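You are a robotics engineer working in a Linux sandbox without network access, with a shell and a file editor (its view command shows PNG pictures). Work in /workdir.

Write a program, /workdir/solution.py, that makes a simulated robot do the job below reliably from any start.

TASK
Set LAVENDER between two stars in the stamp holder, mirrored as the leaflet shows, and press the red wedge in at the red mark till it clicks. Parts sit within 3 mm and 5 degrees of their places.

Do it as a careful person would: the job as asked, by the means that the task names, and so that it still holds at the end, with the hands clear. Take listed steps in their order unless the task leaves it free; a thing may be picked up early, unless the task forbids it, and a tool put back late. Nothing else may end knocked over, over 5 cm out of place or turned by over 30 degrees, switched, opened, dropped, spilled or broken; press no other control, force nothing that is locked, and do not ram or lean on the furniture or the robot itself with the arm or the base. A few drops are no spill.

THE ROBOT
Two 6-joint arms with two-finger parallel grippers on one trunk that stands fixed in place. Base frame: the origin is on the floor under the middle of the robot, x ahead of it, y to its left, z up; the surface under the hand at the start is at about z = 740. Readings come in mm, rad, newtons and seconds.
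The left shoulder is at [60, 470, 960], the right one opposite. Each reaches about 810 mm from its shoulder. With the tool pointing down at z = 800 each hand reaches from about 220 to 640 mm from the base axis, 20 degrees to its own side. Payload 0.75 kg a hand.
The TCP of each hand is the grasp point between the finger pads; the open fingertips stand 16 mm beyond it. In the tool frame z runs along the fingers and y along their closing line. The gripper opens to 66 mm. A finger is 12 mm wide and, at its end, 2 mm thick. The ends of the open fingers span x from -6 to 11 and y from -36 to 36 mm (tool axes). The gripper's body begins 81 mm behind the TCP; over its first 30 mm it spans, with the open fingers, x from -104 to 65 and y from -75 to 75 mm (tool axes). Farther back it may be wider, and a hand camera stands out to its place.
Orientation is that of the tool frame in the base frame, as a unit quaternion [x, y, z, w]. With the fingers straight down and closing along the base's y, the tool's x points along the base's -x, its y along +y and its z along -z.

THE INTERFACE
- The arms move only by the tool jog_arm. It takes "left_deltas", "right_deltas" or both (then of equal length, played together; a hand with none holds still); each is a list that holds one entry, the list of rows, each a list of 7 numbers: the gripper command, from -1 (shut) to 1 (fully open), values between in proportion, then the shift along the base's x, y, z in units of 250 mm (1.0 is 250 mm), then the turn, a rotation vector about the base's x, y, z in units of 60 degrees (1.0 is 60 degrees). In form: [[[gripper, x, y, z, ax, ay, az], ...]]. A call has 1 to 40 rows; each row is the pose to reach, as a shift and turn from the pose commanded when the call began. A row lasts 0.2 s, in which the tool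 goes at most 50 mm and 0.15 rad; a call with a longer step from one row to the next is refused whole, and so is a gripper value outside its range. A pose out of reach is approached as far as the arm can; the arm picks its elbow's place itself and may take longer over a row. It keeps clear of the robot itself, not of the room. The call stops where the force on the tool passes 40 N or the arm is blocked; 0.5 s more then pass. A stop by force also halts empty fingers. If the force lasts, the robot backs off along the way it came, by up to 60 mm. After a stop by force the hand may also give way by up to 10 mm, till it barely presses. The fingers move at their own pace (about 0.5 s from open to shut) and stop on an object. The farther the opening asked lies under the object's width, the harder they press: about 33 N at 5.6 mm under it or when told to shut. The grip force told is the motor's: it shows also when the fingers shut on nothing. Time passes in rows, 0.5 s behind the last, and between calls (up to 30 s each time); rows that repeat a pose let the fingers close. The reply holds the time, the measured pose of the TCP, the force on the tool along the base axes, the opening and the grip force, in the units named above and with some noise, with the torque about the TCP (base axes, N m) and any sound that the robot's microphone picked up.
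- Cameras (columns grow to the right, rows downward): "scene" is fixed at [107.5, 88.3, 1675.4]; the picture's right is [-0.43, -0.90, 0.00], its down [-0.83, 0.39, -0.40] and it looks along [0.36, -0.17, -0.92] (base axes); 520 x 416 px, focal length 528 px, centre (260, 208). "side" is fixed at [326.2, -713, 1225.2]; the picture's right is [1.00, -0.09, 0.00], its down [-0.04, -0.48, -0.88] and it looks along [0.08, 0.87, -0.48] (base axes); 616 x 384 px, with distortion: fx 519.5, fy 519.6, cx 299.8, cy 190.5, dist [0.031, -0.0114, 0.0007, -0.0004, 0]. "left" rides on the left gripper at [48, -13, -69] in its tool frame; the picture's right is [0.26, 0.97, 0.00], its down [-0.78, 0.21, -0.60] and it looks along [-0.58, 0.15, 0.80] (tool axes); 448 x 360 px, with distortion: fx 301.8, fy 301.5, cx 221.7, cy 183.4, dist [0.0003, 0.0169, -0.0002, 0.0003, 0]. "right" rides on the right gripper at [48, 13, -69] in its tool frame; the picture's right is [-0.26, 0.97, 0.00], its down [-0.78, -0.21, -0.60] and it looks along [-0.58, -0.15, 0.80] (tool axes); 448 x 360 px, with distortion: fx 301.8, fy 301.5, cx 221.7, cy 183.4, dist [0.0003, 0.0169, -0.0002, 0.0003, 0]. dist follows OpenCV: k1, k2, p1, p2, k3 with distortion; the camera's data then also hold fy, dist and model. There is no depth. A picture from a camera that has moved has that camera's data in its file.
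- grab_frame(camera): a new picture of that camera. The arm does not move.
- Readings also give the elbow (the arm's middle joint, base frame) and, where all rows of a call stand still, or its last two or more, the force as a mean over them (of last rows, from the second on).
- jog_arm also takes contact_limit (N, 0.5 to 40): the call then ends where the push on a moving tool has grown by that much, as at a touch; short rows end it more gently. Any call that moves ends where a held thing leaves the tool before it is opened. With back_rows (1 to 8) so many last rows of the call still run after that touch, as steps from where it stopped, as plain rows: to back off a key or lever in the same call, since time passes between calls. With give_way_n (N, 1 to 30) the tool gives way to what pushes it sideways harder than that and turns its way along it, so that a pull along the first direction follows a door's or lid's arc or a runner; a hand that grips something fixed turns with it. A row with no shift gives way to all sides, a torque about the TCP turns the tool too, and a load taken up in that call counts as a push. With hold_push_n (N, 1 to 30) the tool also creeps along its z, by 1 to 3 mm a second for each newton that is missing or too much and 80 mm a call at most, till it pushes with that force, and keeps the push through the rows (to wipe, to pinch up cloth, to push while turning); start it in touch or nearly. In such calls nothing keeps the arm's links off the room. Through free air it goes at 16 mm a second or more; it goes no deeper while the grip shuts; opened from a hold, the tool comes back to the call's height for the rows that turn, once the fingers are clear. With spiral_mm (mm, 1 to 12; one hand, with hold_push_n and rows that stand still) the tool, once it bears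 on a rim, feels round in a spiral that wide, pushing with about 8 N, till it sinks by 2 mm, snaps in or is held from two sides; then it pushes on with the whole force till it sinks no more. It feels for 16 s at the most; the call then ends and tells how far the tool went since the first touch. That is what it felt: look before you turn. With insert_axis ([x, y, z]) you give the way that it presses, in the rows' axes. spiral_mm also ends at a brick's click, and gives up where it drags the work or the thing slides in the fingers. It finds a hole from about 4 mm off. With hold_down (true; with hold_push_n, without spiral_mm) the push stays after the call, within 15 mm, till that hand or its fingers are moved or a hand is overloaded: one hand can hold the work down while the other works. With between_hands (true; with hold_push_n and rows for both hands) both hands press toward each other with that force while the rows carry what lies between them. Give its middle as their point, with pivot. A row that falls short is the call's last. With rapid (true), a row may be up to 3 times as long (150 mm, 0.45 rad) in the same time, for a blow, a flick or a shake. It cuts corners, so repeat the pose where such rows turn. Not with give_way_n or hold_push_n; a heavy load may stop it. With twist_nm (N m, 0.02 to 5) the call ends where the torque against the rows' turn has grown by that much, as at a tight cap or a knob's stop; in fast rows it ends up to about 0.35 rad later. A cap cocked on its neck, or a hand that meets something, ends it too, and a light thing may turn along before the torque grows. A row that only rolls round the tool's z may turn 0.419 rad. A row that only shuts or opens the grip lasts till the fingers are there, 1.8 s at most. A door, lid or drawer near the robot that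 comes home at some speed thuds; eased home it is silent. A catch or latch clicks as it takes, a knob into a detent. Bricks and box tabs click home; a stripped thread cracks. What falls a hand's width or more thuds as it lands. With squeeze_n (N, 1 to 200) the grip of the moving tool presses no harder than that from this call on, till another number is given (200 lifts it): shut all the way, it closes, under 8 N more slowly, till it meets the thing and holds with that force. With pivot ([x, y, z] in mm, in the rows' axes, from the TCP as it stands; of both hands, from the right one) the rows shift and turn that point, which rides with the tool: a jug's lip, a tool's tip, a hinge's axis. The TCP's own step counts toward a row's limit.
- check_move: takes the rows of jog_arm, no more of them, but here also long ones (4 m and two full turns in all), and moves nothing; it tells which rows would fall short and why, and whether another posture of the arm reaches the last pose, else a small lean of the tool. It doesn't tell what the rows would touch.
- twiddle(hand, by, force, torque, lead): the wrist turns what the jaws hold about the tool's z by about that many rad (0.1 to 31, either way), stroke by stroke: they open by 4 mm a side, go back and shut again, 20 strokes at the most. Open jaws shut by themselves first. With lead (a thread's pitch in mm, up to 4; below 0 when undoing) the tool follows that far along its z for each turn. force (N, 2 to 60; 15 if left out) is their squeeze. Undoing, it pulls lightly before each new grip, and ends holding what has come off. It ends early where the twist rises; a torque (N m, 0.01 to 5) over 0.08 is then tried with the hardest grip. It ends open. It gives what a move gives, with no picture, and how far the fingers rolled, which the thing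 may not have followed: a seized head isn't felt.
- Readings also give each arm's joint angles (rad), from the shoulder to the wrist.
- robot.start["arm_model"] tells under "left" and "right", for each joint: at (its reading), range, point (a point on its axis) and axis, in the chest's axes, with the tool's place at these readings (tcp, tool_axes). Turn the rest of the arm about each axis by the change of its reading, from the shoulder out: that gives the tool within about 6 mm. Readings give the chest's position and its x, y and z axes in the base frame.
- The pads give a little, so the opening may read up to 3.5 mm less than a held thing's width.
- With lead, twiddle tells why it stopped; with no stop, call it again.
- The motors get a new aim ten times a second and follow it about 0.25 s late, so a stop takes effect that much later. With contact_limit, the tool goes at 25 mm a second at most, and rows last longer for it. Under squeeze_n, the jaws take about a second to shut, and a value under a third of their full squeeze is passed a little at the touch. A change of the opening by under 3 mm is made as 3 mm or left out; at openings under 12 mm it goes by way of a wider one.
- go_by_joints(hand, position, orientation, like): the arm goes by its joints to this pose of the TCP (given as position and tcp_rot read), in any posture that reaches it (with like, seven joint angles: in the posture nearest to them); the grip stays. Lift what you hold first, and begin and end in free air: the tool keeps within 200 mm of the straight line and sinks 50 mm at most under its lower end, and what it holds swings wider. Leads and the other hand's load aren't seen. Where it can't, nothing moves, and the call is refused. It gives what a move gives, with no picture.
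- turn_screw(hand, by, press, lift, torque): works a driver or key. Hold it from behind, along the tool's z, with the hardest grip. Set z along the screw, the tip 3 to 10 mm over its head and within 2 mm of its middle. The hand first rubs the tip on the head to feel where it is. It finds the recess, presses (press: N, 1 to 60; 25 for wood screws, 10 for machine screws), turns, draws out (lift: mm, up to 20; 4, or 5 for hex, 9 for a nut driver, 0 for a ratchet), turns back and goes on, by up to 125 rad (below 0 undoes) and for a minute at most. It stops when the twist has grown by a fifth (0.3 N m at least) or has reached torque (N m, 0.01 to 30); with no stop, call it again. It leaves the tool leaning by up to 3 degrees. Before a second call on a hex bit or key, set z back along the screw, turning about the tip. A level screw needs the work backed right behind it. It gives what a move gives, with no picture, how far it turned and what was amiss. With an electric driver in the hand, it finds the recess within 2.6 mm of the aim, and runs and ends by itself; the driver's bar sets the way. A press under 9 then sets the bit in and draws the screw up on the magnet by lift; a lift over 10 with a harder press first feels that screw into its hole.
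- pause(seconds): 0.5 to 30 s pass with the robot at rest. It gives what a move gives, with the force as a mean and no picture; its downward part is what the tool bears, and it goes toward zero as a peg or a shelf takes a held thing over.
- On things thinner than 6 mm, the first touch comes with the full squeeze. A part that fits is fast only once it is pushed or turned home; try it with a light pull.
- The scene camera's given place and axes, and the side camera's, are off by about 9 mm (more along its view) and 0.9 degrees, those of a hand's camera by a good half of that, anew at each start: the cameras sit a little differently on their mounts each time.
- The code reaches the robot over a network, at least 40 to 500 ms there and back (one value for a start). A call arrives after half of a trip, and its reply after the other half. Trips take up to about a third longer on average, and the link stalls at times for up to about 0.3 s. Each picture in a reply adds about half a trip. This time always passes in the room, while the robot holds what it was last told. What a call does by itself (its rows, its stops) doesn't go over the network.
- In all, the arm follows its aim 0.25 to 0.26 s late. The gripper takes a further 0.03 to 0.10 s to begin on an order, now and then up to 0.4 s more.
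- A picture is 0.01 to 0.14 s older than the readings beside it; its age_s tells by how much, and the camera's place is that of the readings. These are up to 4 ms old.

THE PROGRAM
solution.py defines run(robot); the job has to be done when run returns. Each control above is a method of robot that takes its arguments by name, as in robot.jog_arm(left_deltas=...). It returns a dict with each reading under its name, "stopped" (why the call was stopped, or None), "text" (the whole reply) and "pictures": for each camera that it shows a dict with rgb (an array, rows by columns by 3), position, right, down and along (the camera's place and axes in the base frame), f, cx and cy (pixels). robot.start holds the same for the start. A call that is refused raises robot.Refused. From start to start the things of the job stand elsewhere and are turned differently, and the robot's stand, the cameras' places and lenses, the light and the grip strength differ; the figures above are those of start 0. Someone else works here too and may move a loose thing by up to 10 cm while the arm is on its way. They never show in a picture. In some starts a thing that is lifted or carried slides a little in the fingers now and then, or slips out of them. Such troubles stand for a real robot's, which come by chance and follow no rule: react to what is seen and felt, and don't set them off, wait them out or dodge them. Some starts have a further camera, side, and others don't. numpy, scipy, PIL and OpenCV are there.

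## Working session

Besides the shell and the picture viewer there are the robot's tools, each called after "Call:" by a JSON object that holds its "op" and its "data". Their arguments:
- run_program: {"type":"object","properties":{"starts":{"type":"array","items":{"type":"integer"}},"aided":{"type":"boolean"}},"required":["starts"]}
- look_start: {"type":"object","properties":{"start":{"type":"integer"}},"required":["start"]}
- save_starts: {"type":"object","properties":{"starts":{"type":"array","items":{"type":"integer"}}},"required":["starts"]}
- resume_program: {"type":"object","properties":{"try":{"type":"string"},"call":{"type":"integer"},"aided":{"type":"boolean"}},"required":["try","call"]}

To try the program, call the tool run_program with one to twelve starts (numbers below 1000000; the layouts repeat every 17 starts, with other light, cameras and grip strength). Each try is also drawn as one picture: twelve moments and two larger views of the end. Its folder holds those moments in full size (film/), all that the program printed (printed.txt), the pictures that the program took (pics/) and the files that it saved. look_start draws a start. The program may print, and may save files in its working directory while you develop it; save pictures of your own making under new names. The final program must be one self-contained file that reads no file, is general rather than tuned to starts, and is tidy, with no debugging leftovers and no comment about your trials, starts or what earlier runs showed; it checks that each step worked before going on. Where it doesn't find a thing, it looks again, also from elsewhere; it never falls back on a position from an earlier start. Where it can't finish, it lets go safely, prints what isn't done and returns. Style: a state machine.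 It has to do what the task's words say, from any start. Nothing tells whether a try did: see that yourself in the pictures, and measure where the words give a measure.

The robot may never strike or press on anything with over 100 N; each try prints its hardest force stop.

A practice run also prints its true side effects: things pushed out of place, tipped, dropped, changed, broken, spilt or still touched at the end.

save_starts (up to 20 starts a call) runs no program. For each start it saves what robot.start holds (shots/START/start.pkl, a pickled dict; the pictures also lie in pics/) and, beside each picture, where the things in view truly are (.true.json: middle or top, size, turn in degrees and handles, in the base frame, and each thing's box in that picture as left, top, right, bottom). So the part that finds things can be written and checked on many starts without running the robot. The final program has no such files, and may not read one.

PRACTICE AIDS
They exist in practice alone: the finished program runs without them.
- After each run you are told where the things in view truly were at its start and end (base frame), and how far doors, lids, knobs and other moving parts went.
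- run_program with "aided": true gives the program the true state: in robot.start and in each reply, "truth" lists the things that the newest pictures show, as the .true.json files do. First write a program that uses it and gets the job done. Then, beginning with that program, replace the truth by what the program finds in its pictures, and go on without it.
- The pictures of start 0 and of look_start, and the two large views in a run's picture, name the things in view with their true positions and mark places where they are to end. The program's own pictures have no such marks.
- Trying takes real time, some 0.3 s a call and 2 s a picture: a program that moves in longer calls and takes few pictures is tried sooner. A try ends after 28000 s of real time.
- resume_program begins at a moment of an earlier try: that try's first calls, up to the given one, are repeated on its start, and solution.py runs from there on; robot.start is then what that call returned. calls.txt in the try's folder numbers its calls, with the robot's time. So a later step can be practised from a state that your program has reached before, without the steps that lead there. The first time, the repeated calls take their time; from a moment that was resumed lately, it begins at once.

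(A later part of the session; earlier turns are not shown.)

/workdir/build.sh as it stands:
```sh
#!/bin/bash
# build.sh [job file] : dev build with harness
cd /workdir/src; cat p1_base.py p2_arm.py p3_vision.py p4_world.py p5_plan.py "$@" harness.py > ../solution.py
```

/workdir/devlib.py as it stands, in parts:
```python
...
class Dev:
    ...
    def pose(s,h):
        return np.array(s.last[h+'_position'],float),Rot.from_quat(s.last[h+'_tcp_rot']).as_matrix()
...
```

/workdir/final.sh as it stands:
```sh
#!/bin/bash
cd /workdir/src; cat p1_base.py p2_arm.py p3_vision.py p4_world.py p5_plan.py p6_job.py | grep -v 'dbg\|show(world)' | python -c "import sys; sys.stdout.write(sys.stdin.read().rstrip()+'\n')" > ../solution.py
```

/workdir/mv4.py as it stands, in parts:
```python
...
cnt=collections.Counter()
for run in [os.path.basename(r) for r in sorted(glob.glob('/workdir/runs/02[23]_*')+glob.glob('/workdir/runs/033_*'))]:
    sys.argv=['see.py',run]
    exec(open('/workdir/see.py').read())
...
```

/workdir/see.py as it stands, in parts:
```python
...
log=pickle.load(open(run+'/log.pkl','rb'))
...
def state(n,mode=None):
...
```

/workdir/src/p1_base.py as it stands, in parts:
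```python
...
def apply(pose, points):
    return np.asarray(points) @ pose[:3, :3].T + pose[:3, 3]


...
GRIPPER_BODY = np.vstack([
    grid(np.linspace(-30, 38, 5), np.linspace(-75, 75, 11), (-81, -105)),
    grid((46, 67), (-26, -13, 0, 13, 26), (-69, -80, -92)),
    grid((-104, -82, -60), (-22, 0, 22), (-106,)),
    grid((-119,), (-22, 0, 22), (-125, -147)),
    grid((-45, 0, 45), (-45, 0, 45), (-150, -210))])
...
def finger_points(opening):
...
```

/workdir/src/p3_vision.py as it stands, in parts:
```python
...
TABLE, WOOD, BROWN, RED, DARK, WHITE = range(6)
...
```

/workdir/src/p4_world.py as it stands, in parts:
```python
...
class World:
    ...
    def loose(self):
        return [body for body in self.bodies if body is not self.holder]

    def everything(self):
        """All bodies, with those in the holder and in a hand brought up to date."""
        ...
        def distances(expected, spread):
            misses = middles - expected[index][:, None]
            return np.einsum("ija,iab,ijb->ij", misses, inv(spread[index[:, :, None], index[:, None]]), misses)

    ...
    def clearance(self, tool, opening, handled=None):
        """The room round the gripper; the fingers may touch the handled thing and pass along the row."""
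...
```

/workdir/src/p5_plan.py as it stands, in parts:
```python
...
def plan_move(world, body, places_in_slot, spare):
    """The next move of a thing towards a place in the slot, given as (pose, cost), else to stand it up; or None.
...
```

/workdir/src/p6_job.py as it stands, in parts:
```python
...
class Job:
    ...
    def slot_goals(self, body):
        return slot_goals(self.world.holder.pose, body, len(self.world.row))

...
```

```bash
cd /workdir && sed -i "s/^for run in/for rn in/; s/\['see.py',run\]/['see.py',rn]/; s/'+run+'/'+rn+'/" mv4.py && timeout 575 python mv4.py
```

```text
Counter({'all': 8609, 'fail': 85, '>740': np.int64(38), 'noH both': 35, 'both': 27, 'noH fine': 27, 'noH slack': 27, 'slack': 19, 'noH base': 18, 'fine': 11, 'base': 0})
```

```bash
cd /workdir && ./final.sh && python lint.py && python -c "import solution; print(solution.run)" && rm -rf __pycache__ && md5sum solution.py && cp solution.py final_v1.py && tail -32 solution.py
```

```text
longest 120 trailing []
unused top set()
unused methods {'inspect', 'press', 'fish', 'prepare', 'finish', 'recover', 'survey', 'carry', 'insert', '__init__', 'choose'}
unused attrs set()
blank runs []
<function run at 0x7f46a2a31580>
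20ce85a71273bc1d728e003457977c9a  solution.py
            if arm is self.active or not arm.command_known:
                if not self.is_loaded(arm):
                    arm.set_opening(min(arm.width + SPARE_OPENING, FULL_OPENING))
                arm.move(raised(arm.tool(), 25))
                self.park(arm)
        world.scan()
        self.target, self.holder_in_doubt = None, True
        return State.FINISH if self.setbacks > MOST_SETBACKS else State.CARRY if world.held else State.CHOOSE

    def finish(self):
        """Says what isn't done, puts down what is still held and takes the hands away."""
        world = self.world
        if not self.is_locked():
            print(f"Not done: {min(len(world.row), len(ROW))} of {len(ROW)} blocks are set and the wedge "
                  f"hasn't clicked; {self.trouble}.")
        with contextlib.suppress(Setback):
            if world.held:
                self.target = self.place_on_table()
                self.set_down()
        if world.held:
            arm = world.held.arm
            self.park(arm)
            world.everything()
            arm.move(raised(arm.tool(), TABLE_Z - world.held.corners()[:, 2].min()), pace=0.1)
            self.release(arm)
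        if self.active:
            self.park(self.active)
        return State.DONE


def run(robot):
    Job(robot).run()
```

Call:
{"op": "run_program", "data": {"starts": [40004,40005,40006,40007,40008,40009,40010,40011,40012,40013,40014,40015]}}

```text
start 40004: the program ran to its end; ended at 826 s after 459 calls; force stops 0; side effects: none; picture: runs/034_start40004/film.png
truly, at the start (base frame, mm): stamp holder middle [533.0, 24.0, 757.0], turned -85.0 degrees; star block middle [440.0, -154.0, 754.0], turned 104.0 degrees; letter r block middle [678.0, -175.0, 754.0], turned -135.0 degrees; letter e block middle [356.0, -32.0, 754.0], turned -36.0 degrees; letter d block middle [412.0, 151.0, 754.0], turned -21.0 degrees; letter n block middle [391.0, 45.0, 754.0], turned 53.0 degrees; letter e block middle [514.0, 170.0, 754.0], turned 42.0 degrees; letter v block middle [338.0, 195.0, 754.0], turned 41.0 degrees; letter a block middle [600.0, -27.0, 754.0], turned -98.0 degrees; letter l block middle [604.0, -283.0, 754.0], turned -127.0 degrees; star block middle [494.0, 238.0, 754.0], turned 170.0 degrees; locking wedge middle [436.0, -9.0, 746.0], turned 84.0 degrees; letter p block middle [445.0, 100.0, 754.0], turned -81.0 degrees; letter m block middle [450.0, 195.0, 754.0], turned -173.0 degrees; letter t block middle [450.0, -195.0, 754.0], turned 2.0 degrees; stamp leaflet middle [749.0, 77.0, 873.0], turned -86.0 degrees
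truly, at the end (base frame, mm): stamp holder middle [526.0, 25.0, 757.0], turned -86.0 degrees; star block middle [531.0, -40.0, 776.0], turned -86.0 degrees; letter r block middle [521.0, 87.0, 776.0], turned -86.0 degrees; letter e block middle [526.0, 23.0, 776.0], turned -86.0 degrees; letter d block middle [524.0, 55.0, 776.0], turned -86.0 degrees; letter n block middle [525.0, 39.0, 776.0], turned 94.0 degrees; letter e block middle [523.0, 71.0, 776.0], turned -86.0 degrees; letter v block middle [527.0, 7.0, 776.0], turned -86.0 degrees; letter a block middle [529.0, -8.0, 776.0], turned -86.0 degrees; letter l block middle [530.0, -24.0, 776.0], turned -86.0 degrees; star block middle [520.0, 103.0, 776.0], turned -86.0 degrees; locking wedge middle [532.0, -56.0, 779.0], turned -85.0 degrees

start 40005: the program ran to its end; ended at 1002 s after 541 calls; force stops 0; side effects: none; picture: runs/034_start40005/film.png
truly, at the start (base frame, mm): stamp holder middle [524.0, 100.0, 757.0], turned -89.0 degrees; star block middle [531.0, 242.0, 754.0], turned 23.0 degrees; letter r block middle [619.0, 131.0, 754.0], turned 150.0 degrees; letter e block middle [389.0, -176.0, 754.0], turned -119.0 degrees; letter d block middle [616.0, 56.0, 754.0], turned 6.0 degrees; letter n block middle [363.0, -25.0, 754.0], turned -44.0 degrees; letter e block middle [542.0, -122.0, 754.0], turned -118.0 degrees; letter v block middle [374.0, 125.0, 754.0], turned 165.0 degrees; letter a block middle [510.0, -40.0, 754.0], turned -50.0 degrees; letter l block middle [497.0, -85.0, 754.0], turned 12.0 degrees; star block middle [451.0, 384.0, 754.0], turned -12.0 degrees; locking wedge middle [374.0, 31.0, 746.0], turned 148.0 degrees; letter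 t block middle [450.0, -145.0, 754.0], turned 2.0 degrees; letter p block middle [445.0, 150.0, 754.0], turned -81.0 degrees
truly, at the end (base frame, mm): stamp holder middle [517.0, 100.0, 757.0], turned -90.0 degrees; star block middle [517.0, 34.0, 776.0], turned -89.0 degrees; letter r block middle [517.0, 163.0, 776.0], turned -90.0 degrees; letter e block middle [517.0, 147.0, 776.0], turned -90.0 degrees; letter d block middle [517.0, 131.0, 776.0], turned -90.0 degrees; letter n block middle [517.0, 115.0, 776.0], turned -90.0 degrees; letter e block middle [517.0, 99.0, 776.0], turned -90.0 degrees; letter v block middle [517.0, 83.0, 776.0], turned -90.0 degrees; letter a block middle [517.0, 67.0, 776.0], turned -90.0 degrees; letter l block middle [517.0, 51.0, 776.0], turned -90.0 degrees; star block middle [517.0, 179.0, 776.0], turned 90.0 degrees; locking wedge middle [517.0, 20.0, 779.0], turned -89.0 degrees

start 40006: the program ran to its end; ended at 942 s after 556 calls; force stops 0; side effects: none; picture: runs/034_start40006/film.png
truly, at the start (base frame, mm): stamp holder middle [530.0, 130.0, 757.0], turned -90.0 degrees; star block middle [443.0, 138.0, 754.0], turned -88.0 degrees; letter r block middle [654.0, -145.0, 754.0], turned -167.0 degrees; letter e block middle [529.0, -27.0, 754.0], turned 27.0 degrees; letter d block middle [527.0, 281.0, 754.0], turned -139.0 degrees; letter n block middle [496.0, -129.0, 754.0], turned -146.0 degrees; letter e block middle [440.0, -145.0, 754.0], turned 99.0 degrees; letter v block middle [608.0, 256.0, 754.0], turned 84.0 degrees; letter a block middle [517.0, 357.0, 754.0], turned -48.0 degrees; letter l block middle [538.0, -81.0, 754.0], turned 13.0 degrees; star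 block middle [456.0, 83.0, 754.0], turned -11.0 degrees; locking wedge middle [453.0, 12.0, 746.0], turned -15.0 degrees; letter p block middle [445.0, 200.0, 754.0], turned -81.0 degrees; letter t block middle [450.0, -95.0, 754.0], turned 2.0 degrees; letter m block middle [450.0, 295.0, 754.0], turned -173.0 degrees
truly, at the end (base frame, mm): stamp holder middle [524.0, 131.0, 757.0], turned -90.0 degrees; star block middle [524.0, 210.0, 776.0], turned 90.0 degrees; letter r block middle [524.0, 194.0, 776.0], turned -90.0 degrees; letter e block middle [524.0, 130.0, 776.0], turned -90.0 degrees; letter d block middle [524.0, 162.0, 776.0], turned -90.0 degrees; letter n block middle [523.0, 146.0, 776.0], turned 90.0 degrees; letter e block middle [524.0, 178.0, 776.0], turned -90.0 degrees; letter v block middle [524.0, 114.0, 776.0], turned -90.0 degrees; letter a block middle [524.0, 98.0, 776.0], turned -90.0 degrees; letter l block middle [523.0, 82.0, 776.0], turned -90.0 degrees; star block middle [524.0, 66.0, 776.0], turned -90.0 degrees; locking wedge middle [523.0, 51.0, 779.0], turned 89.0 degrees

start 40007: the program ran to its end; ended at 839 s after 493 calls; force stops 0; side effects: none; picture: runs/034_start40007/film.png
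truly, at the start (base frame, mm): stamp holder middle [521.0, 127.0, 757.0], turned -87.0 degrees; star block middle [438.0, 235.0, 754.0], turned 102.0 degrees; letter r block middle [584.0, 19.0, 754.0], turned 6.0 degrees; letter e block middle [602.0, 63.0, 754.0], turned 120.0 degrees; letter d block middle [438.0, 376.0, 754.0], turned 132.0 degrees; letter n block middle [398.0, 104.0, 754.0], turned 75.0 degrees; letter e block middle [581.0, 233.0, 754.0], turned 91.0 degrees; letter v block middle [367.0, 144.0, 754.0], turned 137.0 degrees; letter a block middle [349.0, 309.0, 754.0], turned 74.0 degrees; letter l block middle [598.0, -38.0, 754.0], turned -16.0 degrees; star block middle [587.0, 323.0, 754.0], turned -168.0 degrees; locking wedge middle [456.0, 29.0, 746.0], turned 118.0 degrees; letter t block middle [450.0, -95.0, 754.0], turned 2.0 degrees; letter p block middle [445.0, 200.0, 754.0], turned -81.0 degrees; letter m block middle [450.0, 295.0, 754.0], turned -173.0 degrees
truly, at the end (base frame, mm): stamp holder middle [513.0, 129.0, 757.0], turned -88.0 degrees; star block middle [516.0, 63.0, 776.0], turned 93.0 degrees; letter r block middle [510.0, 191.0, 776.0], turned -88.0 degrees; letter e block middle [512.0, 127.0, 776.0], turned -87.0 degrees; letter d block middle [511.0, 159.0, 776.0], turned -87.0 degrees; letter n block middle [512.0, 143.0, 776.0], turned 93.0 degrees; letter e block middle [510.0, 175.0, 776.0], turned -87.0 degrees; letter v block middle [513.0, 111.0, 776.0], turned -87.0 degrees; letter a block middle [514.0, 95.0, 776.0], turned -87.0 degrees; letter l block middle [515.0, 79.0, 776.0], turned -87.0 degrees; star block middle [510.0, 207.0, 776.0], turned 92.0 degrees; locking wedge middle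 [516.0, 48.0, 779.0], turned -87.0 degrees

start 40008: the program ran to its end; ended at 965 s after 555 calls; force stops 0; side effects: none; picture: runs/034_start40008/film.png
truly, at the start (base frame, mm): stamp holder middle [518.0, 110.0, 757.0], turned -90.0 degrees; star block middle [582.0, 186.0, 754.0], turned 41.0 degrees; letter r block middle [564.0, -243.0, 754.0], turned 62.0 degrees; letter e block middle [641.0, 167.0, 754.0], turned -123.0 degrees; letter d block middle [311.0, 12.0, 754.0], turned 38.0 degrees; letter n block middle [624.0, -120.0, 754.0], turned -149.0 degrees; letter e block middle [456.0, 37.0, 754.0], turned 16.0 degrees; letter v block middle [420.0, 304.0, 754.0], turned -39.0 degrees; letter a block middle [740.0, 355.0, 754.0], turned -101.0 degrees; letter l block middle [447.0, -197.0, 754.0], turned 44.0 degrees; star block middle [394.0, 186.0, 754.0], turned -175.0 degrees; locking wedge middle [533.0, -46.0, 746.0], turned 25.0 degrees; letter t block middle [450.0, -145.0, 754.0], turned 2.0 degrees; letter p block middle [445.0, 150.0, 754.0], turned -81.0 degrees; letter m block middle [450.0, 245.0, 754.0], turned -173.0 degrees
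truly, at the end (base frame, mm): stamp holder middle [511.0, 111.0, 757.0], turned -90.0 degrees; star block middle [512.0, 45.0, 776.0], turned -89.0 degrees; letter r block middle [511.0, 174.0, 776.0], turned -90.0 degrees; letter e block middle [511.0, 110.0, 776.0], turned -90.0 degrees; letter d block middle [511.0, 142.0, 776.0], turned -90.0 degrees; letter n block middle [511.0, 126.0, 776.0], turned -90.0 degrees; letter e block middle [511.0, 158.0, 776.0], turned -90.0 degrees; letter v block middle [511.0, 94.0, 776.0], turned -90.0 degrees; letter a block middle [511.0, 78.0, 776.0], turned -89.0 degrees; letter l block middle [511.0, 62.0, 776.0], turned -89.0 degrees; star block middle [511.0, 190.0, 776.0], turned 90.0 degrees; locking wedge middle [512.0, 30.0, 779.0], turned -89.0 degrees

start 40009: the program ran to its end; ended at 743 s after 456 calls; force stops 0; side effects: none; picture: runs/034_start40009/film.png
truly, at the start (base frame, mm): stamp holder middle [514.0, 112.0, 757.0], turned -88.0 degrees; star block middle [670.0, 388.0, 754.0], turned 140.0 degrees; letter r block middle [545.0, 315.0, 754.0], turned -168.0 degrees; letter e block middle [358.0, 109.0, 754.0], turned 118.0 degrees; letter d block middle [592.0, 384.0, 754.0], turned 38.0 degrees; letter n block middle [449.0, 253.0, 754.0], turned -90.0 degrees; letter e block middle [589.0, 134.0, 754.0], turned -46.0 degrees; letter v block middle [386.0, 337.0, 754.0], turned -142.0 degrees; letter a block middle [438.0, 68.0, 754.0], turned 72.0 degrees; letter l block middle [305.0, -50.0, 754.0], turned -114.0 degrees; star block middle [613.0, 231.0, 754.0], turned 88.0 degrees; locking wedge middle [375.0, 35.0, 746.0], turned -67.0 degrees; letter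 t block middle [450.0, -95.0, 754.0], turned 2.0 degrees; letter p block middle [445.0, 200.0, 754.0], turned -81.0 degrees; letter m block middle [450.0, 295.0, 754.0], turned -173.0 degrees
truly, at the end (base frame, mm): stamp holder middle [509.0, 113.0, 757.0], turned -88.0 degrees; star block middle [507.0, 191.0, 776.0], turned -88.0 degrees; letter r block middle [507.0, 175.0, 776.0], turned -88.0 degrees; letter e block middle [507.0, 159.0, 776.0], turned -88.0 degrees; letter d block middle [508.0, 143.0, 776.0], turned -88.0 degrees; letter n block middle [508.0, 127.0, 776.0], turned 92.0 degrees; letter e block middle [509.0, 111.0, 776.0], turned -88.0 degrees; letter v block middle [509.0, 95.0, 776.0], turned -88.0 degrees; letter a block middle [510.0, 80.0, 776.0], turned -88.0 degrees; letter l block middle [510.0, 63.0, 776.0], turned -88.0 degrees; star block middle [511.0, 47.0, 776.0], turned 92.0 degrees; locking wedge middle [511.0, 32.0, 779.0], turned -88.0 degrees

start 40010: the program ran to its end; ended at 1121 s after 532 calls; force stops 0; side effects: none; picture: runs/034_start40010/film.png
truly, at the start (base frame, mm): stamp holder middle [541.0, 51.0, 757.0], turned -86.0 degrees; star block middle [520.0, 360.0, 754.0], turned -83.0 degrees; letter r block middle [290.0, -15.0, 754.0], turned -8.0 degrees; letter e block middle [603.0, -198.0, 754.0], turned 61.0 degrees; letter d block middle [476.0, 5.0, 754.0], turned 12.0 degrees; letter n block middle [471.0, 141.0, 754.0], turned 22.0 degrees; letter e block middle [393.0, -62.0, 754.0], turned 44.0 degrees; letter v block middle [374.0, 55.0, 754.0], turned 90.0 degrees; letter a block middle [487.0, 253.0, 754.0], turned -28.0 degrees; letter l block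 middle [529.0, -152.0, 754.0], turned 14.0 degrees; star block middle [411.0, 290.0, 754.0], turned 5.0 degrees; locking wedge middle [462.0, -100.0, 746.0], turned -121.0 degrees; letter t block middle [450.0, -195.0, 754.0], turned 2.0 degrees; letter p block middle [445.0, 100.0, 754.0], turned -81.0 degrees; letter m block middle [450.0, 195.0, 754.0], turned -173.0 degrees
truly, at the end (base frame, mm): stamp holder middle [519.0, 53.0, 757.0], turned -86.0 degrees; star block middle [513.0, 132.0, 776.0], turned 94.0 degrees; letter r block middle [514.0, 116.0, 776.0], turned -86.0 degrees; letter e block middle [519.0, 52.0, 776.0], turned -86.0 degrees; letter d block middle [516.0, 84.0, 776.0], turned -86.0 degrees; letter n block middle [517.0, 68.0, 776.0], turned -86.0 degrees; letter e block middle [515.0, 100.0, 776.0], turned -86.0 degrees; letter v block middle [520.0, 36.0, 776.0], turned -86.0 degrees; letter a block middle [521.0, 20.0, 776.0], turned -86.0 degrees; letter l block middle [522.0, 4.0, 776.0], turned -86.0 degrees; star block middle [524.0, -12.0, 776.0], turned -86.0 degrees; locking wedge middle [525.0, -27.0, 779.0], turned -86.0 degrees

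start 40011: the program ran to its end; ended at 1100 s after 645 calls; force stops 0; side effects: none; picture: runs/034_start40011/film.png
truly, at the start (base frame, mm): stamp holder middle [530.0, 180.0, 757.0], turned -90.0 degrees; star block middle [507.0, 452.0, 754.0], turned 112.0 degrees; letter r block middle [451.0, -152.0, 754.0], turned 13.0 degrees; letter e block middle [503.0, -81.0, 754.0], turned 114.0 degrees; letter d block middle [403.0, 328.0, 754.0], turned 79.0 degrees; letter n block middle [531.0, 13.0, 754.0], turned 44.0 degrees; letter e block middle [356.0, 145.0, 754.0], turned -28.0 degrees; letter v block middle [587.0, 111.0, 754.0], turned -123.0 degrees; letter a block middle [418.0, 136.0, 754.0], turned 136.0 degrees; letter l block middle [423.0, 8.0, 754.0], turned 121.0 degrees; star block middle [475.0, 300.0, 754.0], turned -103.0 degrees; locking wedge middle [454.0, 196.0, 746.0], turned 178.0 degrees; letter p block middle [445.0, 250.0, 754.0], turned -81.0 degrees; letter m block middle [450.0, 345.0, 754.0], turned -173.0 degrees; letter t block middle [450.0, -45.0, 754.0], turned 2.0 degrees
truly, at the end (base frame, mm): stamp holder middle [523.0, 181.0, 757.0], turned -91.0 degrees; star block middle [522.0, 116.0, 776.0], turned -91.0 degrees; letter r block middle [524.0, 244.0, 776.0], turned -91.0 degrees; letter e block middle [523.0, 180.0, 776.0], turned -91.0 degrees; letter d block middle [523.0, 212.0, 776.0], turned -91.0 degrees; letter n block middle [523.0, 196.0, 776.0], turned 89.0 degrees; letter e block middle [524.0, 228.0, 776.0], turned -91.0 degrees; letter v block middle [523.0, 164.0, 776.0], turned -91.0 degrees; letter a block middle [522.0, 148.0, 776.0], turned -91.0 degrees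; letter l block middle [522.0, 132.0, 776.0], turned -91.0 degrees; star block middle [524.0, 260.0, 776.0], turned -91.0 degrees; locking wedge middle [522.0, 100.0, 779.0], turned 89.0 degrees

start 40012: the program ran to its end; ended at 991 s after 513 calls; force stops 0; side effects: none; picture: runs/034_start40012/film.png
truly, at the start (base frame, mm): stamp holder middle [475.0, 94.0, 757.0], turned 1.0 degrees; star block middle [491.0, 260.0, 754.0], turned 99.0 degrees; letter r block middle [495.0, -121.0, 754.0], turned 179.0 degrees; letter e block middle [561.0, -11.0, 754.0], turned -5.0 degrees; letter d block middle [570.0, 189.0, 754.0], turned 180.0 degrees; letter n block middle [550.0, -135.0, 754.0], turned -127.0 degrees; letter e block middle [534.0, -214.0, 754.0], turned 46.0 degrees; letter v block middle [492.0, 29.0, 754.0], turned -85.0 degrees; letter a block middle [477.0, 187.0, 754.0], turned 107.0 degrees; letter l block middle [616.0, -107.0, 754.0], turned -142.0 degrees; star block middle [382.0, -87.0, 754.0], turned -63.0 degrees; locking wedge middle [433.0, -29.0, 757.0], turned -64.0 degrees; letter p block middle [445.0, 150.0, 754.0], turned -81.0 degrees; letter m block middle [450.0, 245.0, 754.0], turned -173.0 degrees; letter t block middle [450.0, -145.0, 754.0], turned 2.0 degrees; stamp leaflet middle [784.0, 161.0, 873.0], turned -95.0 degrees
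truly, at the end (base frame, mm): stamp holder middle [473.0, 101.0, 757.0], turned 0.0 degrees; star block middle [394.0, 101.0, 776.0], turned 180.0 degrees; letter r block middle [410.0, 102.0, 776.0], turned 0.0 degrees; letter e block middle [474.0, 101.0, 776.0], turned 0.0 degrees; letter d block middle [442.0, 102.0, 776.0], turned 0.0 degrees; letter n block middle [458.0, 102.0, 776.0], turned 0.0 degrees; letter e block middle [426.0, 102.0, 776.0], turned 0.0 degrees; letter v block middle [490.0, 101.0, 776.0], turned 0.0 degrees; letter a block middle [506.0, 101.0, 776.0], turned 0.0 degrees; letter l block middle [522.0, 101.0, 776.0], turned 0.0 degrees; star block middle [538.0, 101.0, 776.0], turned 0.0 degrees; locking wedge middle [553.0, 101.0, 779.0], turned 0.0 degrees

start 40013: the program ran to its end; ended at 799 s after 480 calls; force stops 0; side effects: none; picture: runs/034_start40013/film.png
truly, at the start (base frame, mm): stamp holder middle [554.0, 61.0, 757.0], turned 89.0 degrees; star block middle [470.0, 9.0, 754.0], turned -61.0 degrees; letter r block middle [541.0, 302.0, 754.0], turned -104.0 degrees; letter e block middle [401.0, -82.0, 754.0], turned -95.0 degrees; letter d block middle [484.0, 399.0, 754.0], turned -146.0 degrees; letter n block middle [436.0, 69.0, 754.0], turned -38.0 degrees; letter e block middle [592.0, 271.0, 754.0], turned -26.0 degrees; letter v block middle [287.0, 271.0, 754.0], turned 176.0 degrees; letter a block middle [507.0, 340.0, 754.0], turned 114.0 degrees; letter l block middle [465.0, -37.0, 754.0], turned -81.0 degrees; star block middle [343.0, 140.0, 754.0], turned 163.0 degrees; locking wedge middle [384.0, 51.0, 746.0], turned 46.0 degrees; letter p block middle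 [445.0, 200.0, 754.0], turned -81.0 degrees; letter m block middle [450.0, 295.0, 754.0], turned -173.0 degrees; letter t block middle [450.0, -95.0, 754.0], turned 2.0 degrees
truly, at the end (base frame, mm): stamp holder middle [549.0, 61.0, 757.0], turned 89.0 degrees; star block middle [549.0, 126.0, 776.0], turned -91.0 degrees; letter r block middle [548.0, -2.0, 776.0], turned 89.0 degrees; letter e block middle [548.0, 14.0, 776.0], turned 89.0 degrees; letter d block middle [548.0, 30.0, 776.0], turned 89.0 degrees; letter n block middle [549.0, 46.0, 776.0], turned -91.0 degrees; letter e block middle [548.0, 62.0, 776.0], turned 89.0 degrees; letter v block middle [548.0, 78.0, 776.0], turned 89.0 degrees; letter a block middle [549.0, 94.0, 776.0], turned 89.0 degrees; letter l block middle [549.0, 110.0, 776.0], turned 89.0 degrees; star block middle [548.0, -18.0, 776.0], turned -91.0 degrees; locking wedge middle [549.0, 141.0, 779.0], turned 89.0 degrees

start 40014: the program ran to its end; ended at 843 s after 451 calls; force stops 0; side effects: none; picture: runs/034_start40014/film.png
truly, at the start (base frame, mm): stamp holder middle [517.0, 173.0, 757.0], turned -92.0 degrees; star block middle [361.0, 207.0, 754.0], turned 93.0 degrees; letter r block middle [534.0, -129.0, 754.0], turned -35.0 degrees; letter e block middle [363.0, 134.0, 754.0], turned 170.0 degrees; letter d block middle [402.0, 12.0, 754.0], turned -143.0 degrees; letter n block middle [585.0, -14.0, 754.0], turned -26.0 degrees; letter e block middle [581.0, 142.0, 754.0], turned -25.0 degrees; letter v block middle [452.0, 119.0, 754.0], turned 168.0 degrees; letter a block middle [591.0, 424.0, 754.0], turned 81.0 degrees; letter l block middle [439.0, -54.0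, 754.0], turned 171.0 degrees; star block middle [299.0, 197.0, 754.0], turned -75.0 degrees; locking wedge middle [478.0, 28.0, 757.0], turned -39.0 degrees; letter t block middle [450.0, -95.0, 754.0], turned 2.0 degrees; letter m block middle [450.0, 295.0, 754.0], turned -173.0 degrees; letter p block middle [445.0, 200.0, 754.0], turned -81.0 degrees
truly, at the end (base frame, mm): stamp holder middle [509.0, 173.0, 757.0], turned -93.0 degrees; star block middle [505.0, 108.0, 776.0], turned -93.0 degrees; letter r block middle [513.0, 236.0, 776.0], turned -93.0 degrees; letter e block middle [511.0, 220.0, 776.0], turned -93.0 degrees; letter d block middle [510.0, 204.0, 776.0], turned -93.0 degrees; letter n block middle [510.0, 188.0, 776.0], turned 87.0 degrees; letter e block middle [509.0, 172.0, 776.0], turned -93.0 degrees; letter v block middle [508.0, 156.0, 776.0], turned -93.0 degrees; letter a block middle [507.0, 140.0, 776.0], turned -93.0 degrees; letter l block middle [506.0, 124.0, 776.0], turned -93.0 degrees; star block middle [514.0, 252.0, 776.0], turned -93.0 degrees; locking wedge middle [504.0, 93.0, 779.0], turned -93.0 degrees

start 40015: the program ran to its end; ended at 746 s after 435 calls; force stops 0; side effects: none; picture: runs/034_start40015/film.png
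truly, at the start (base frame, mm): stamp holder middle [530.0, 130.0, 757.0], turned -90.0 degrees; star block middle [501.0, 353.0, 754.0], turned 95.0 degrees; letter r block middle [389.0, 105.0, 754.0], turned 87.0 degrees; letter e block middle [619.0, 153.0, 754.0], turned -85.0 degrees; letter d block middle [382.0, -30.0, 754.0], turned 1.0 degrees; letter n block middle [421.0, -174.0, 754.0], turned 36.0 degrees; letter e block middle [472.0, 144.0, 754.0], turned 73.0 degrees; letter v block middle [400.0, 352.0, 754.0], turned -17.0 degrees; letter a block middle [546.0, 472.0, 754.0], turned -173.0 degrees; letter l block middle [285.0, 8.0, 754.0], turned 117.0 degrees; star block middle [595.0, 277.0, 754.0], turned 44.0 degrees; locking wedge middle [441.0, 23.0, 746.0], turned -38.0 degrees; letter m block middle [450.0, 295.0, 754.0], turned -173.0 degrees; letter p block middle [445.0, 200.0, 754.0], turned -81.0 degrees; letter t block middle [450.0, -95.0, 754.0], turned 2.0 degrees
truly, at the end (base frame, mm): stamp holder middle [521.0, 132.0, 757.0], turned -90.0 degrees; star block middle [522.0, 210.0, 776.0], turned -90.0 degrees; letter r block middle [522.0, 194.0, 776.0], turned -90.0 degrees; letter e block middle [521.0, 130.0, 776.0], turned -90.0 degrees; letter d block middle [521.0, 162.0, 776.0], turned -90.0 degrees; letter n block middle [521.0, 146.0, 776.0], turned -90.0 degrees; letter e block middle [522.0, 178.0, 776.0], turned -90.0 degrees; letter v block middle [521.0, 114.0, 776.0], turned -90.0 degrees; letter a block middle [521.0, 98.0, 776.0], turned -90.0 degrees; letter l block middle [521.0, 82.0, 776.0], turned -90.0 degrees; star block middle [521.0, 66.0, 776.0], turned -90.0 degrees; locking wedge middle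 [521.0, 51.0, 779.0], turned -90.0 degrees
```

```bash
cd /workdir && ls runs/034_start40011 && head -c 1500 runs/034_start40011/calls.txt; echo; tail -8 runs/034_start40011/calls.txt | cut -c1-400; for d in runs/034_*; do echo "$d printed:[$(cat $d/printed.txt)] snap:$(grep -ci 'snap\|click' $d/calls.txt) thud:$(grep -ci thud $d/calls.txt) left:$(grep -ci 'left the\|stopped\|slip' $d/calls.txt) scene:$(grep -c "scene" $d/calls.txt)"; done
```

```text
calls.txt
film
film.png
pics
printed.txt
solution.py
1 3.8 s jog_arm
2 4.6 s go_by_joints
3 9.5 s jog_arm
4 10.3 s go_by_joints
5 10.4 s grab_frame
6 15.0 s jog_arm
7 16.1 s pause
8 16.3 s grab_frame
9 17.6 s jog_arm
10 18.8 s pause
11 18.9 s grab_frame
12 21.5 s jog_arm
13 22.7 s pause
14 22.8 s grab_frame
15 27.6 s jog_arm
16 28.7 s pause
17 28.9 s grab_frame
18 34.3 s jog_arm
19 36.9 s jog_arm
20 42.0 s jog_arm
21 43.0 s jog_arm
22 44.1 s pause
23 44.2 s grab_frame
24 45.6 s jog_arm
25 46.7 s pause
26 46.9 s grab_frame
27 52.4 s jog_arm
28 53.6 s jog_arm
29 54.7 s pause
30 54.9 s grab_frame
31 60.2 s jog_arm
32 61.8 s jog_arm
33 62.9 s pause
34 63.0 s grab_frame
35 65.2 s jog_arm
36 66.3 s pause
37 66.5 s grab_frame
38 71.8 s jog_arm
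39 73.6 s jog_arm
40 78.7 s jog_arm
41 80.1 s jog_arm
42 81.2 s pause
43 81.3 s grab_frame
44 86.6 s jog_arm
45 88.1 s jog_arm
46 89.2 s pause
47 89.3 s grab_frame
48 92.8 s jog_arm
49 93.9 s pause
50 94.0 s grab_frame
51 98.5 s jog_arm
52 99.7 s pause
53 99.8 s grab_frame
54 102.2 s jog_arm
55 103.3 s pause
56 103.5 s grab_frame
57 106.3 s jog_arm
58 107.4 s pause
59 107.5 s grab_frame
60 111.4 s jog_arm
61 112.5 s pause
62 112.7 s grab_frame
63 115.2 s jog_arm
64 116.3 s pause
65 116.5 s grab_frame
66 120.8 s jog_arm
67 122.0 s pause
68 122.1 s grab_frame
69 124.4 s jog_arm
70 125.6 s pause
71 125.7 s grab_frame
72 127.4 s jog_arm
73 128.6 s jog_arm
74 130.5 s jog_arm
75 131.6 s pause
76 131.7 s grab_frame
77 134.0 s jog_arm
78 135.1 s pause
79 135.2 s grab_frame
80 137.3 s jog_arm
81 138.4 s 
638 1085.2 s jog_arm
639 1087.3 s jog_arm
640 1088.7 s jog_arm
641 1090.2 s jog_arm
642 1091.6 s jog_arm
643 1093.4 s jog_arm
644 1098.5 s jog_arm
645 1099.8 s jog_arm
runs/034_start40004 printed:[] snap:0 thud:0 left:0 scene:0
runs/034_start40005 printed:[] snap:0 thud:0 left:0 scene:0
runs/034_start40006 printed:[] snap:0 thud:0 left:0 scene:0
runs/034_start40007 printed:[] snap:0 thud:0 left:0 scene:0
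runs/034_start40008 printed:[] snap:0 thud:0 left:0 scene:0
runs/034_start40009 printed:[] snap:0 thud:0 left:0 scene:0
runs/034_start40010 printed:[] snap:0 thud:0 left:0 scene:0
runs/034_start40011 printed:[] snap:0 thud:0 left:0 scene:0
runs/034_start40012 printed:[] snap:0 thud:0 left:0 scene:0
runs/034_start40013 printed:[] snap:0 thud:0 left:0 scene:0
runs/034_start40014 printed:[] snap:0 thud:0 left:0 scene:0
runs/034_start40015 printed:[] snap:0 thud:0 left:0 scene:0
```

View /workdir/runs/034_start40011/film.png

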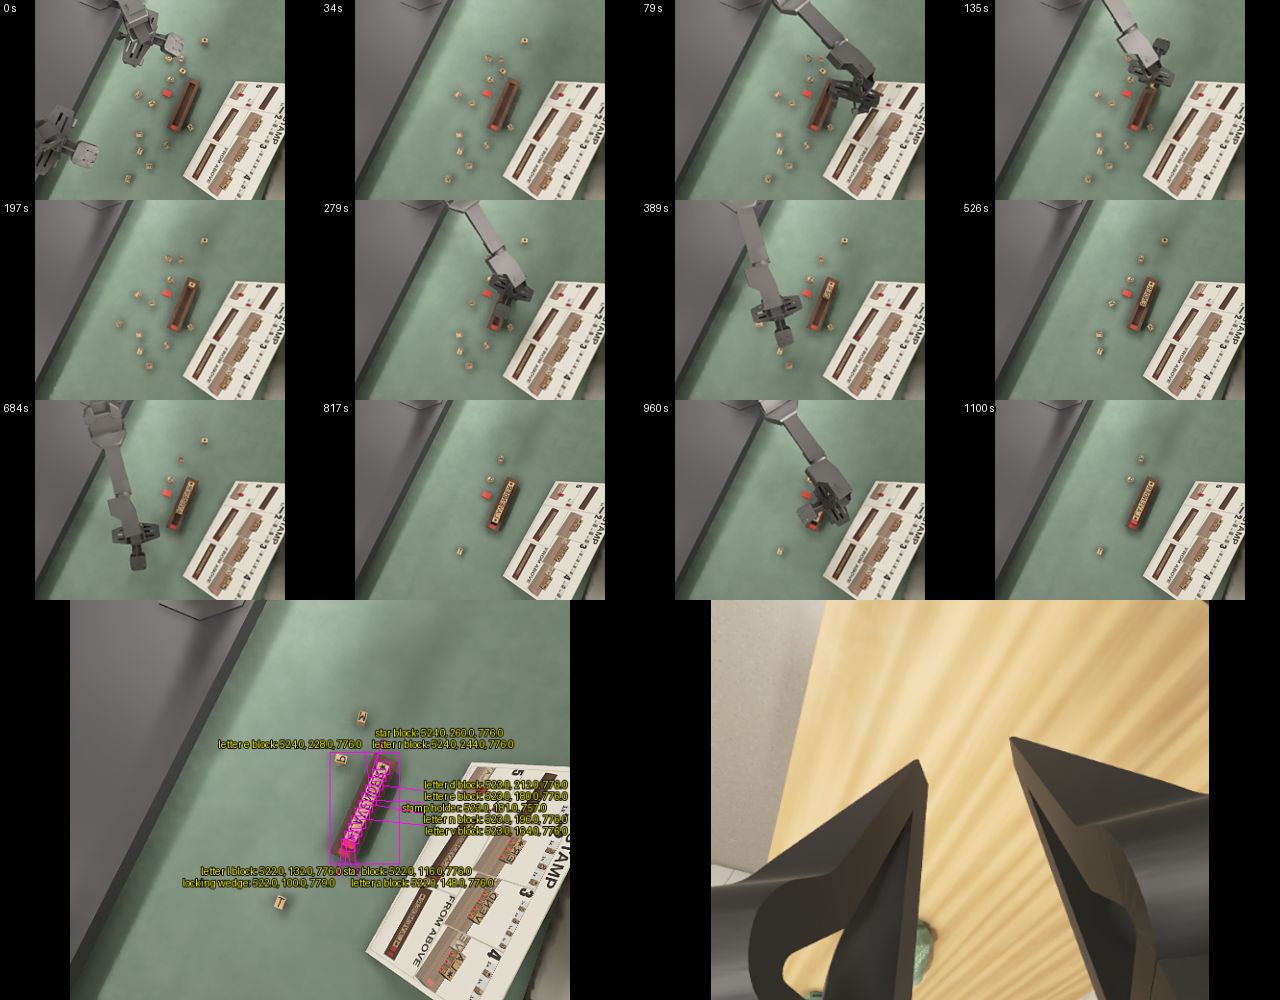

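```bash
cd /workdir && ls runs/034_start40011/pics | head -8; for d in runs/034_*; do echo "$d $(ls $d/pics | wc -l) $(ls $d/pics | grep 'scene.png' | tr '\n' ' ')"; done
```

```text
000_left.json
000_left.png
000_right.json
000_right.png
000_scene.json
000_scene.png
000_side.json
000_side.png
runs/034_start40004 214 000_scene.png 007_scene.png 410_scene.png 
runs/034_start40005 248 000_scene.png 006_scene.png 
runs/034_start40006 250 000_scene.png 006_scene.png 
runs/034_start40007 234 000_scene.png 007_scene.png 
runs/034_start40008 254 000_scene.png 007_scene.png 121_scene.png 584_scene.png 
runs/034_start40009 214 000_scene.png 006_scene.png 
runs/034_start40010 236 000_scene.png 007_scene.png 
runs/034_start40011 306 000_scene.png 006_scene.png 351_scene.png 529_scene.png 
runs/034_start40012 230 000_scene.png 007_scene.png 
runs/034_start40013 220 000_scene.png 006_scene.png 
runs/034_start40014 210 000_scene.png 006_scene.png 
runs/034_start40015 198 000_scene.png 006_scene.png 
```

```bash
cd /workdir && cat > /tmp/m.py <<'EOF'
import glob,cv2,numpy as np,os
rows=[]
for r,n in (('40004',410),('40008',121),('40008',584),('40011',351),('40011',529)):
    fs=sorted(glob.glob(f'/workdir/runs/034_start{r}/pics/*.png')); i=[k for k,f in enumerate(fs) if os.path.basename(f)==f'{n}_scene.png'][0]
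    ims=[]
    for f in fs[i-3:i+2]:
        im=cv2.resize(cv2.imread(f),(336,270),interpolation=cv2.INTER_AREA); cv2.putText(im,r+' '+os.path.basename(f)[:-4],(4,16),0,.5,(255,255,255),2); ims.append(im)
    rows.append(np.hstack(ims))
cv2.imwrite('/workdir/v/a.png',np.vstack(rows))
EOF
python /tmp/m.py
```

```text
(no output)
```

View /workdir/v/a.png

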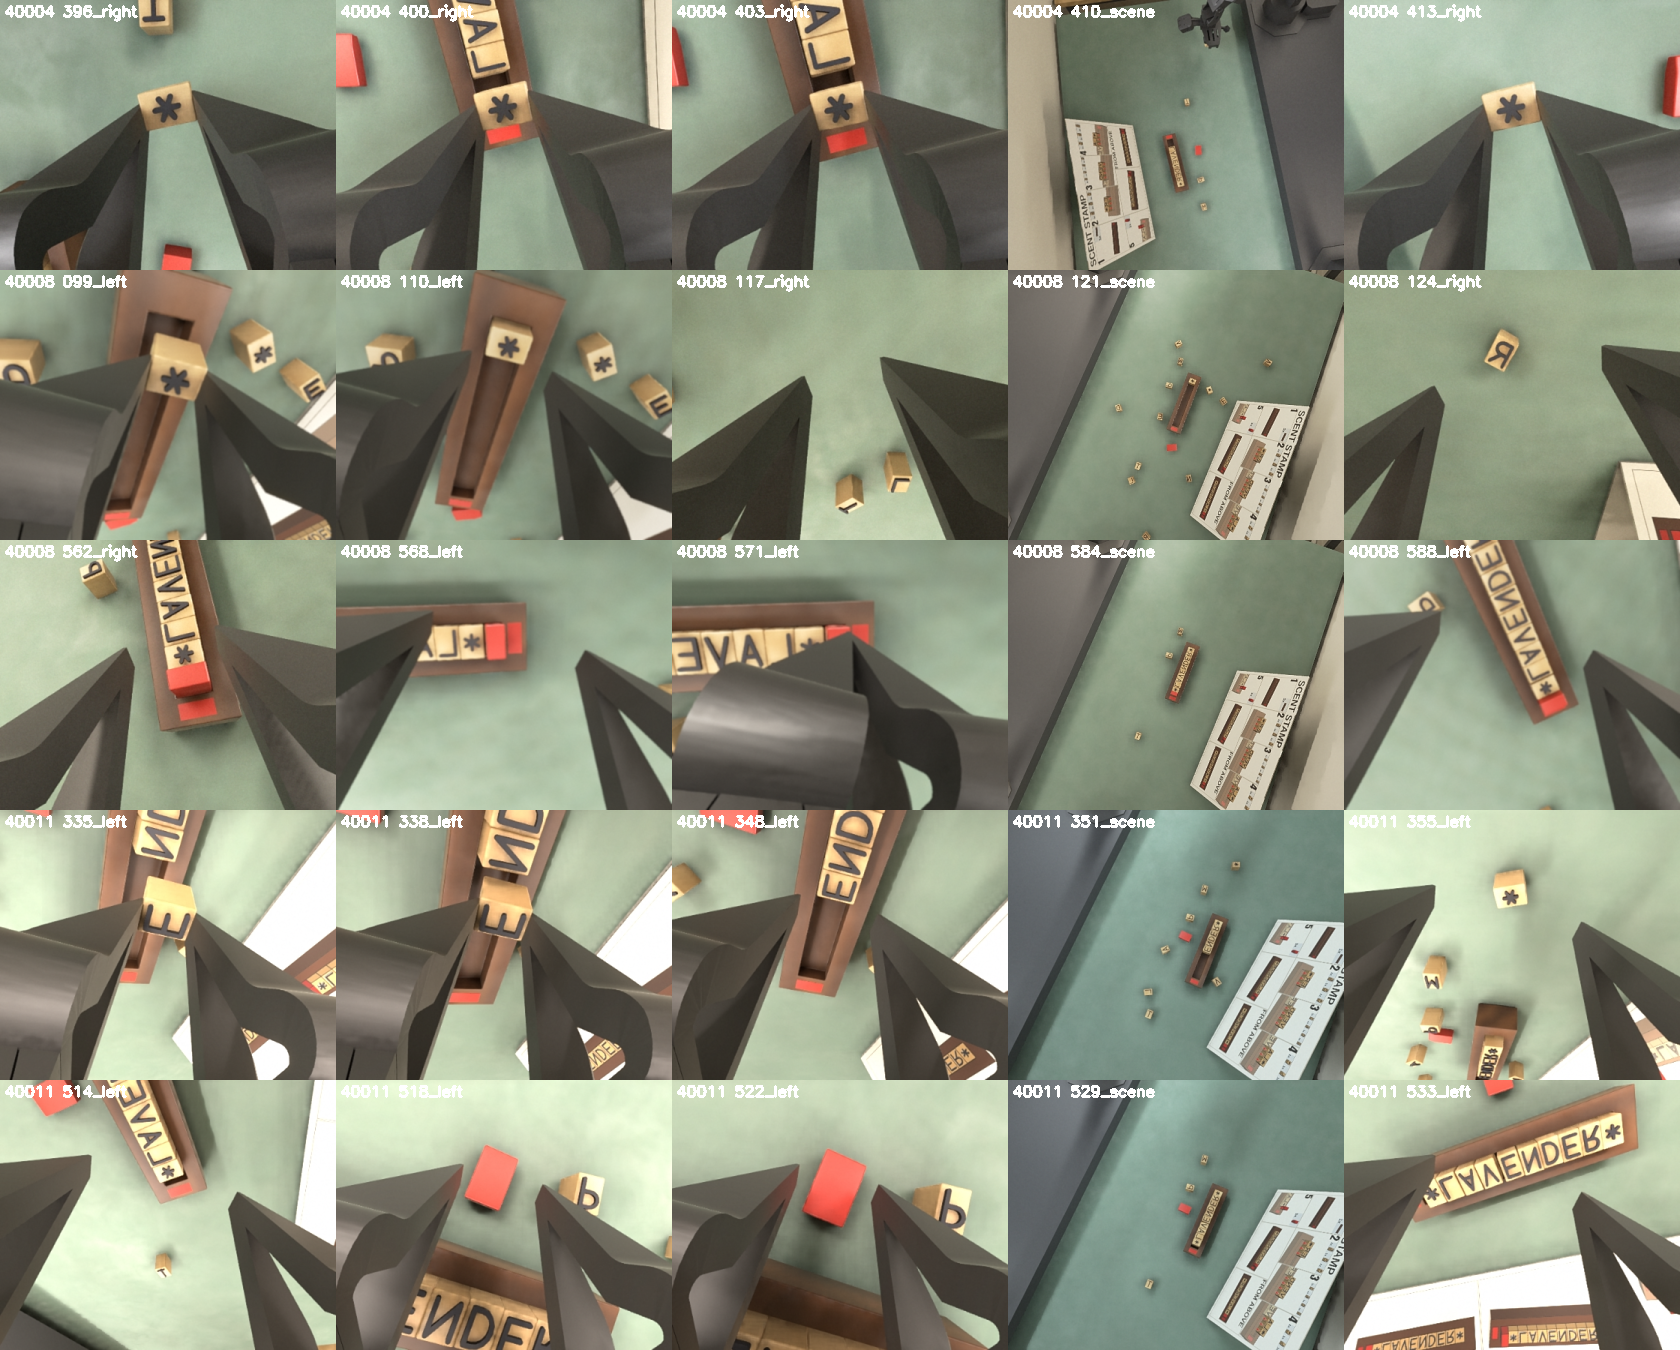

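```bash
cd /workdir && ./build.sh p6_job.py && sed -n '/STATE PICK 448/,/STATE RECOVER/p' runs/033_start3002/dev.txt | cut -c1-200; grep -B8 -A12 "STATE SEARCH" runs/033_start3002/dev.txt | cut -c1-260; cat > x_r.py <<'EOF'
import sys
sys.argv=['see.py','033_start3002']
exec(open('/workdir/see.py').read())
k=max(x for x in snap if x<457)
w,v=state(k)
for c in range(k+1,459): print(c,log[c][0],{a:b for a,b in log[c][2].items() if a in('left_position','left_wrist_force','left_width')})
b=[b for b in w.loose() if b.material==RED][0]
m=plan_move(w,b,slot_goals(w.holder.pose,b,10),5)
t=b.pose@m.taken_at; print(m.cost,m.grasp.pitch,t.round(2),m.grasp.width)
for name,P in (('fingers',finger_points(m.grasp.width+14)),('body',GRIPPER_BODY)):
    Q=apply(t,P)
    for o in w.everything():
        d=o.distances(Q)
        if d.min()<15: print(name,o.letter,o.material,d.min().round(1),P[d.argmin()].round())
print(w.clearance(t,m.grasp.width+14,b))
EOF
python x_r.py; ./final.sh
```

```text
STATE PICK 448
  look 451 left corr [-0.8 -0.8  1. ] [ 0.1 -0.   0. ] sup H1.0 W0.8 P0.9 n 5
  look 454 left corr [-0.2  0.3  0.3] [-0.1 -0.  -0.1] sup H0.9 W1.0 P1.0 n 5
   pick miss [ -1.13   3.57 -10.36]
   width 0.0 22.0
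SETBACK the fingers didn't get hold
STATE RECOVER 458
   slid bottom [  1.7  -1.1 -11.7] turn [ 0.1 -0.3  0.1] F [7.8, -5.7, -2.6]
   eased bottom [  1.9  -1.4 -12.2] turn [-0.4  0.1  0.1] F [-7.5, 5.5, 1.3]
  look 290 left corr [-0.3 -0.3 -0.4] [ 0.1 -0.1 -0.2] sup H0.9 A1.0 W1.0 n 9
   holder moved [-1.14 -0.09  0.    0.    0.   -0.54]
   row N 0.96 at -13.8 0.25
   row E 0.97 at 2.2 0.0
STATE CHOOSE 291
MAP H(527,177) T(451,-50,0.56) L(423,3,0.40) ?(588,108,unposed,0.00) A(418,131,0.14) W(454,192,lying,0.81) P(445,246,0.33) *(475,296,0.37) M(449,341,0.18)
STATE SEARCH 291
  scan 293 n 9 -> 9
  look 297 left corr [-0.8  0.4  1.3] [0.1 0.2 0.1] sup H1.0 n 9
  look 300 left corr [-0.1 -0.3 -1.2] [-0.2 -0.3  0.1] sup H1.0 V0.9 n 9
STATE CHOOSE 301
STATE INSPECT 301
  look 303 left corr [0.6 0.9 0.8] [ 0.2 -0.  -0.2] sup H1.0 V1.0 W0.1 n 9
   row * 0.98 at -79.0 0.25
   row R 0.96 at -62.8 0.5
   row E 0.97 at -47.0 -0.25
   row D 0.96 at -31.0 -0.25
   row N 0.97 at -15.0 0.0
   row E 0.97 at 1.2 -0.25
455 jog_arm {'left_position': [466.3, 195.2, 769.0], 'left_wrist_force': [-10.9, 4.8, 12.4], 'left_width': 35.3}
456 jog_arm {'left_position': [466.6, 194.2, 769.3], 'left_wrist_force': [-11.7, 6.6, 13.6], 'left_width': 35.2}
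457 jog_arm {'left_position': [466.1, 191.9, 767.8], 'left_wrist_force': [-8.7, 4.3, 11.7], 'left_width': 0.0}
458 jog_arm {'left_position': [466.3, 190.0, 767.8], 'left_wrist_force': [2.9, -2.9, 10.8], 'left_width': 13.6}
15.065809031096867 36 [[ -0.8   -0.15  -0.58 464.27]
 [ -0.12   0.99  -0.09 193.3 ]
 [  0.59   0.    -0.81 758.06]
 [  0.     0.     0.     1.  ]] 22.0
fingers None 2 2.6 [-17. -36. -24.]
fingers None 3 5.3 [ -7. -19.   7.]
fingers * 1 5.7 [-29.  40. -59.]
fingers R 1 -1.1 [-29.  40. -59.]
fingers E 1 -1.1 [-29.  24. -59.]
fingers D 1 10.0 [-29.  24. -59.]
fingers N 1 5.7 [-29. -24. -59.]
fingers E 1 -1.1 [-29. -24. -59.]
fingers V 1 -1.1 [-29. -40. -59.]
fingers A 1 7.9 [-22. -40. -39.]
2.554702089615329
```

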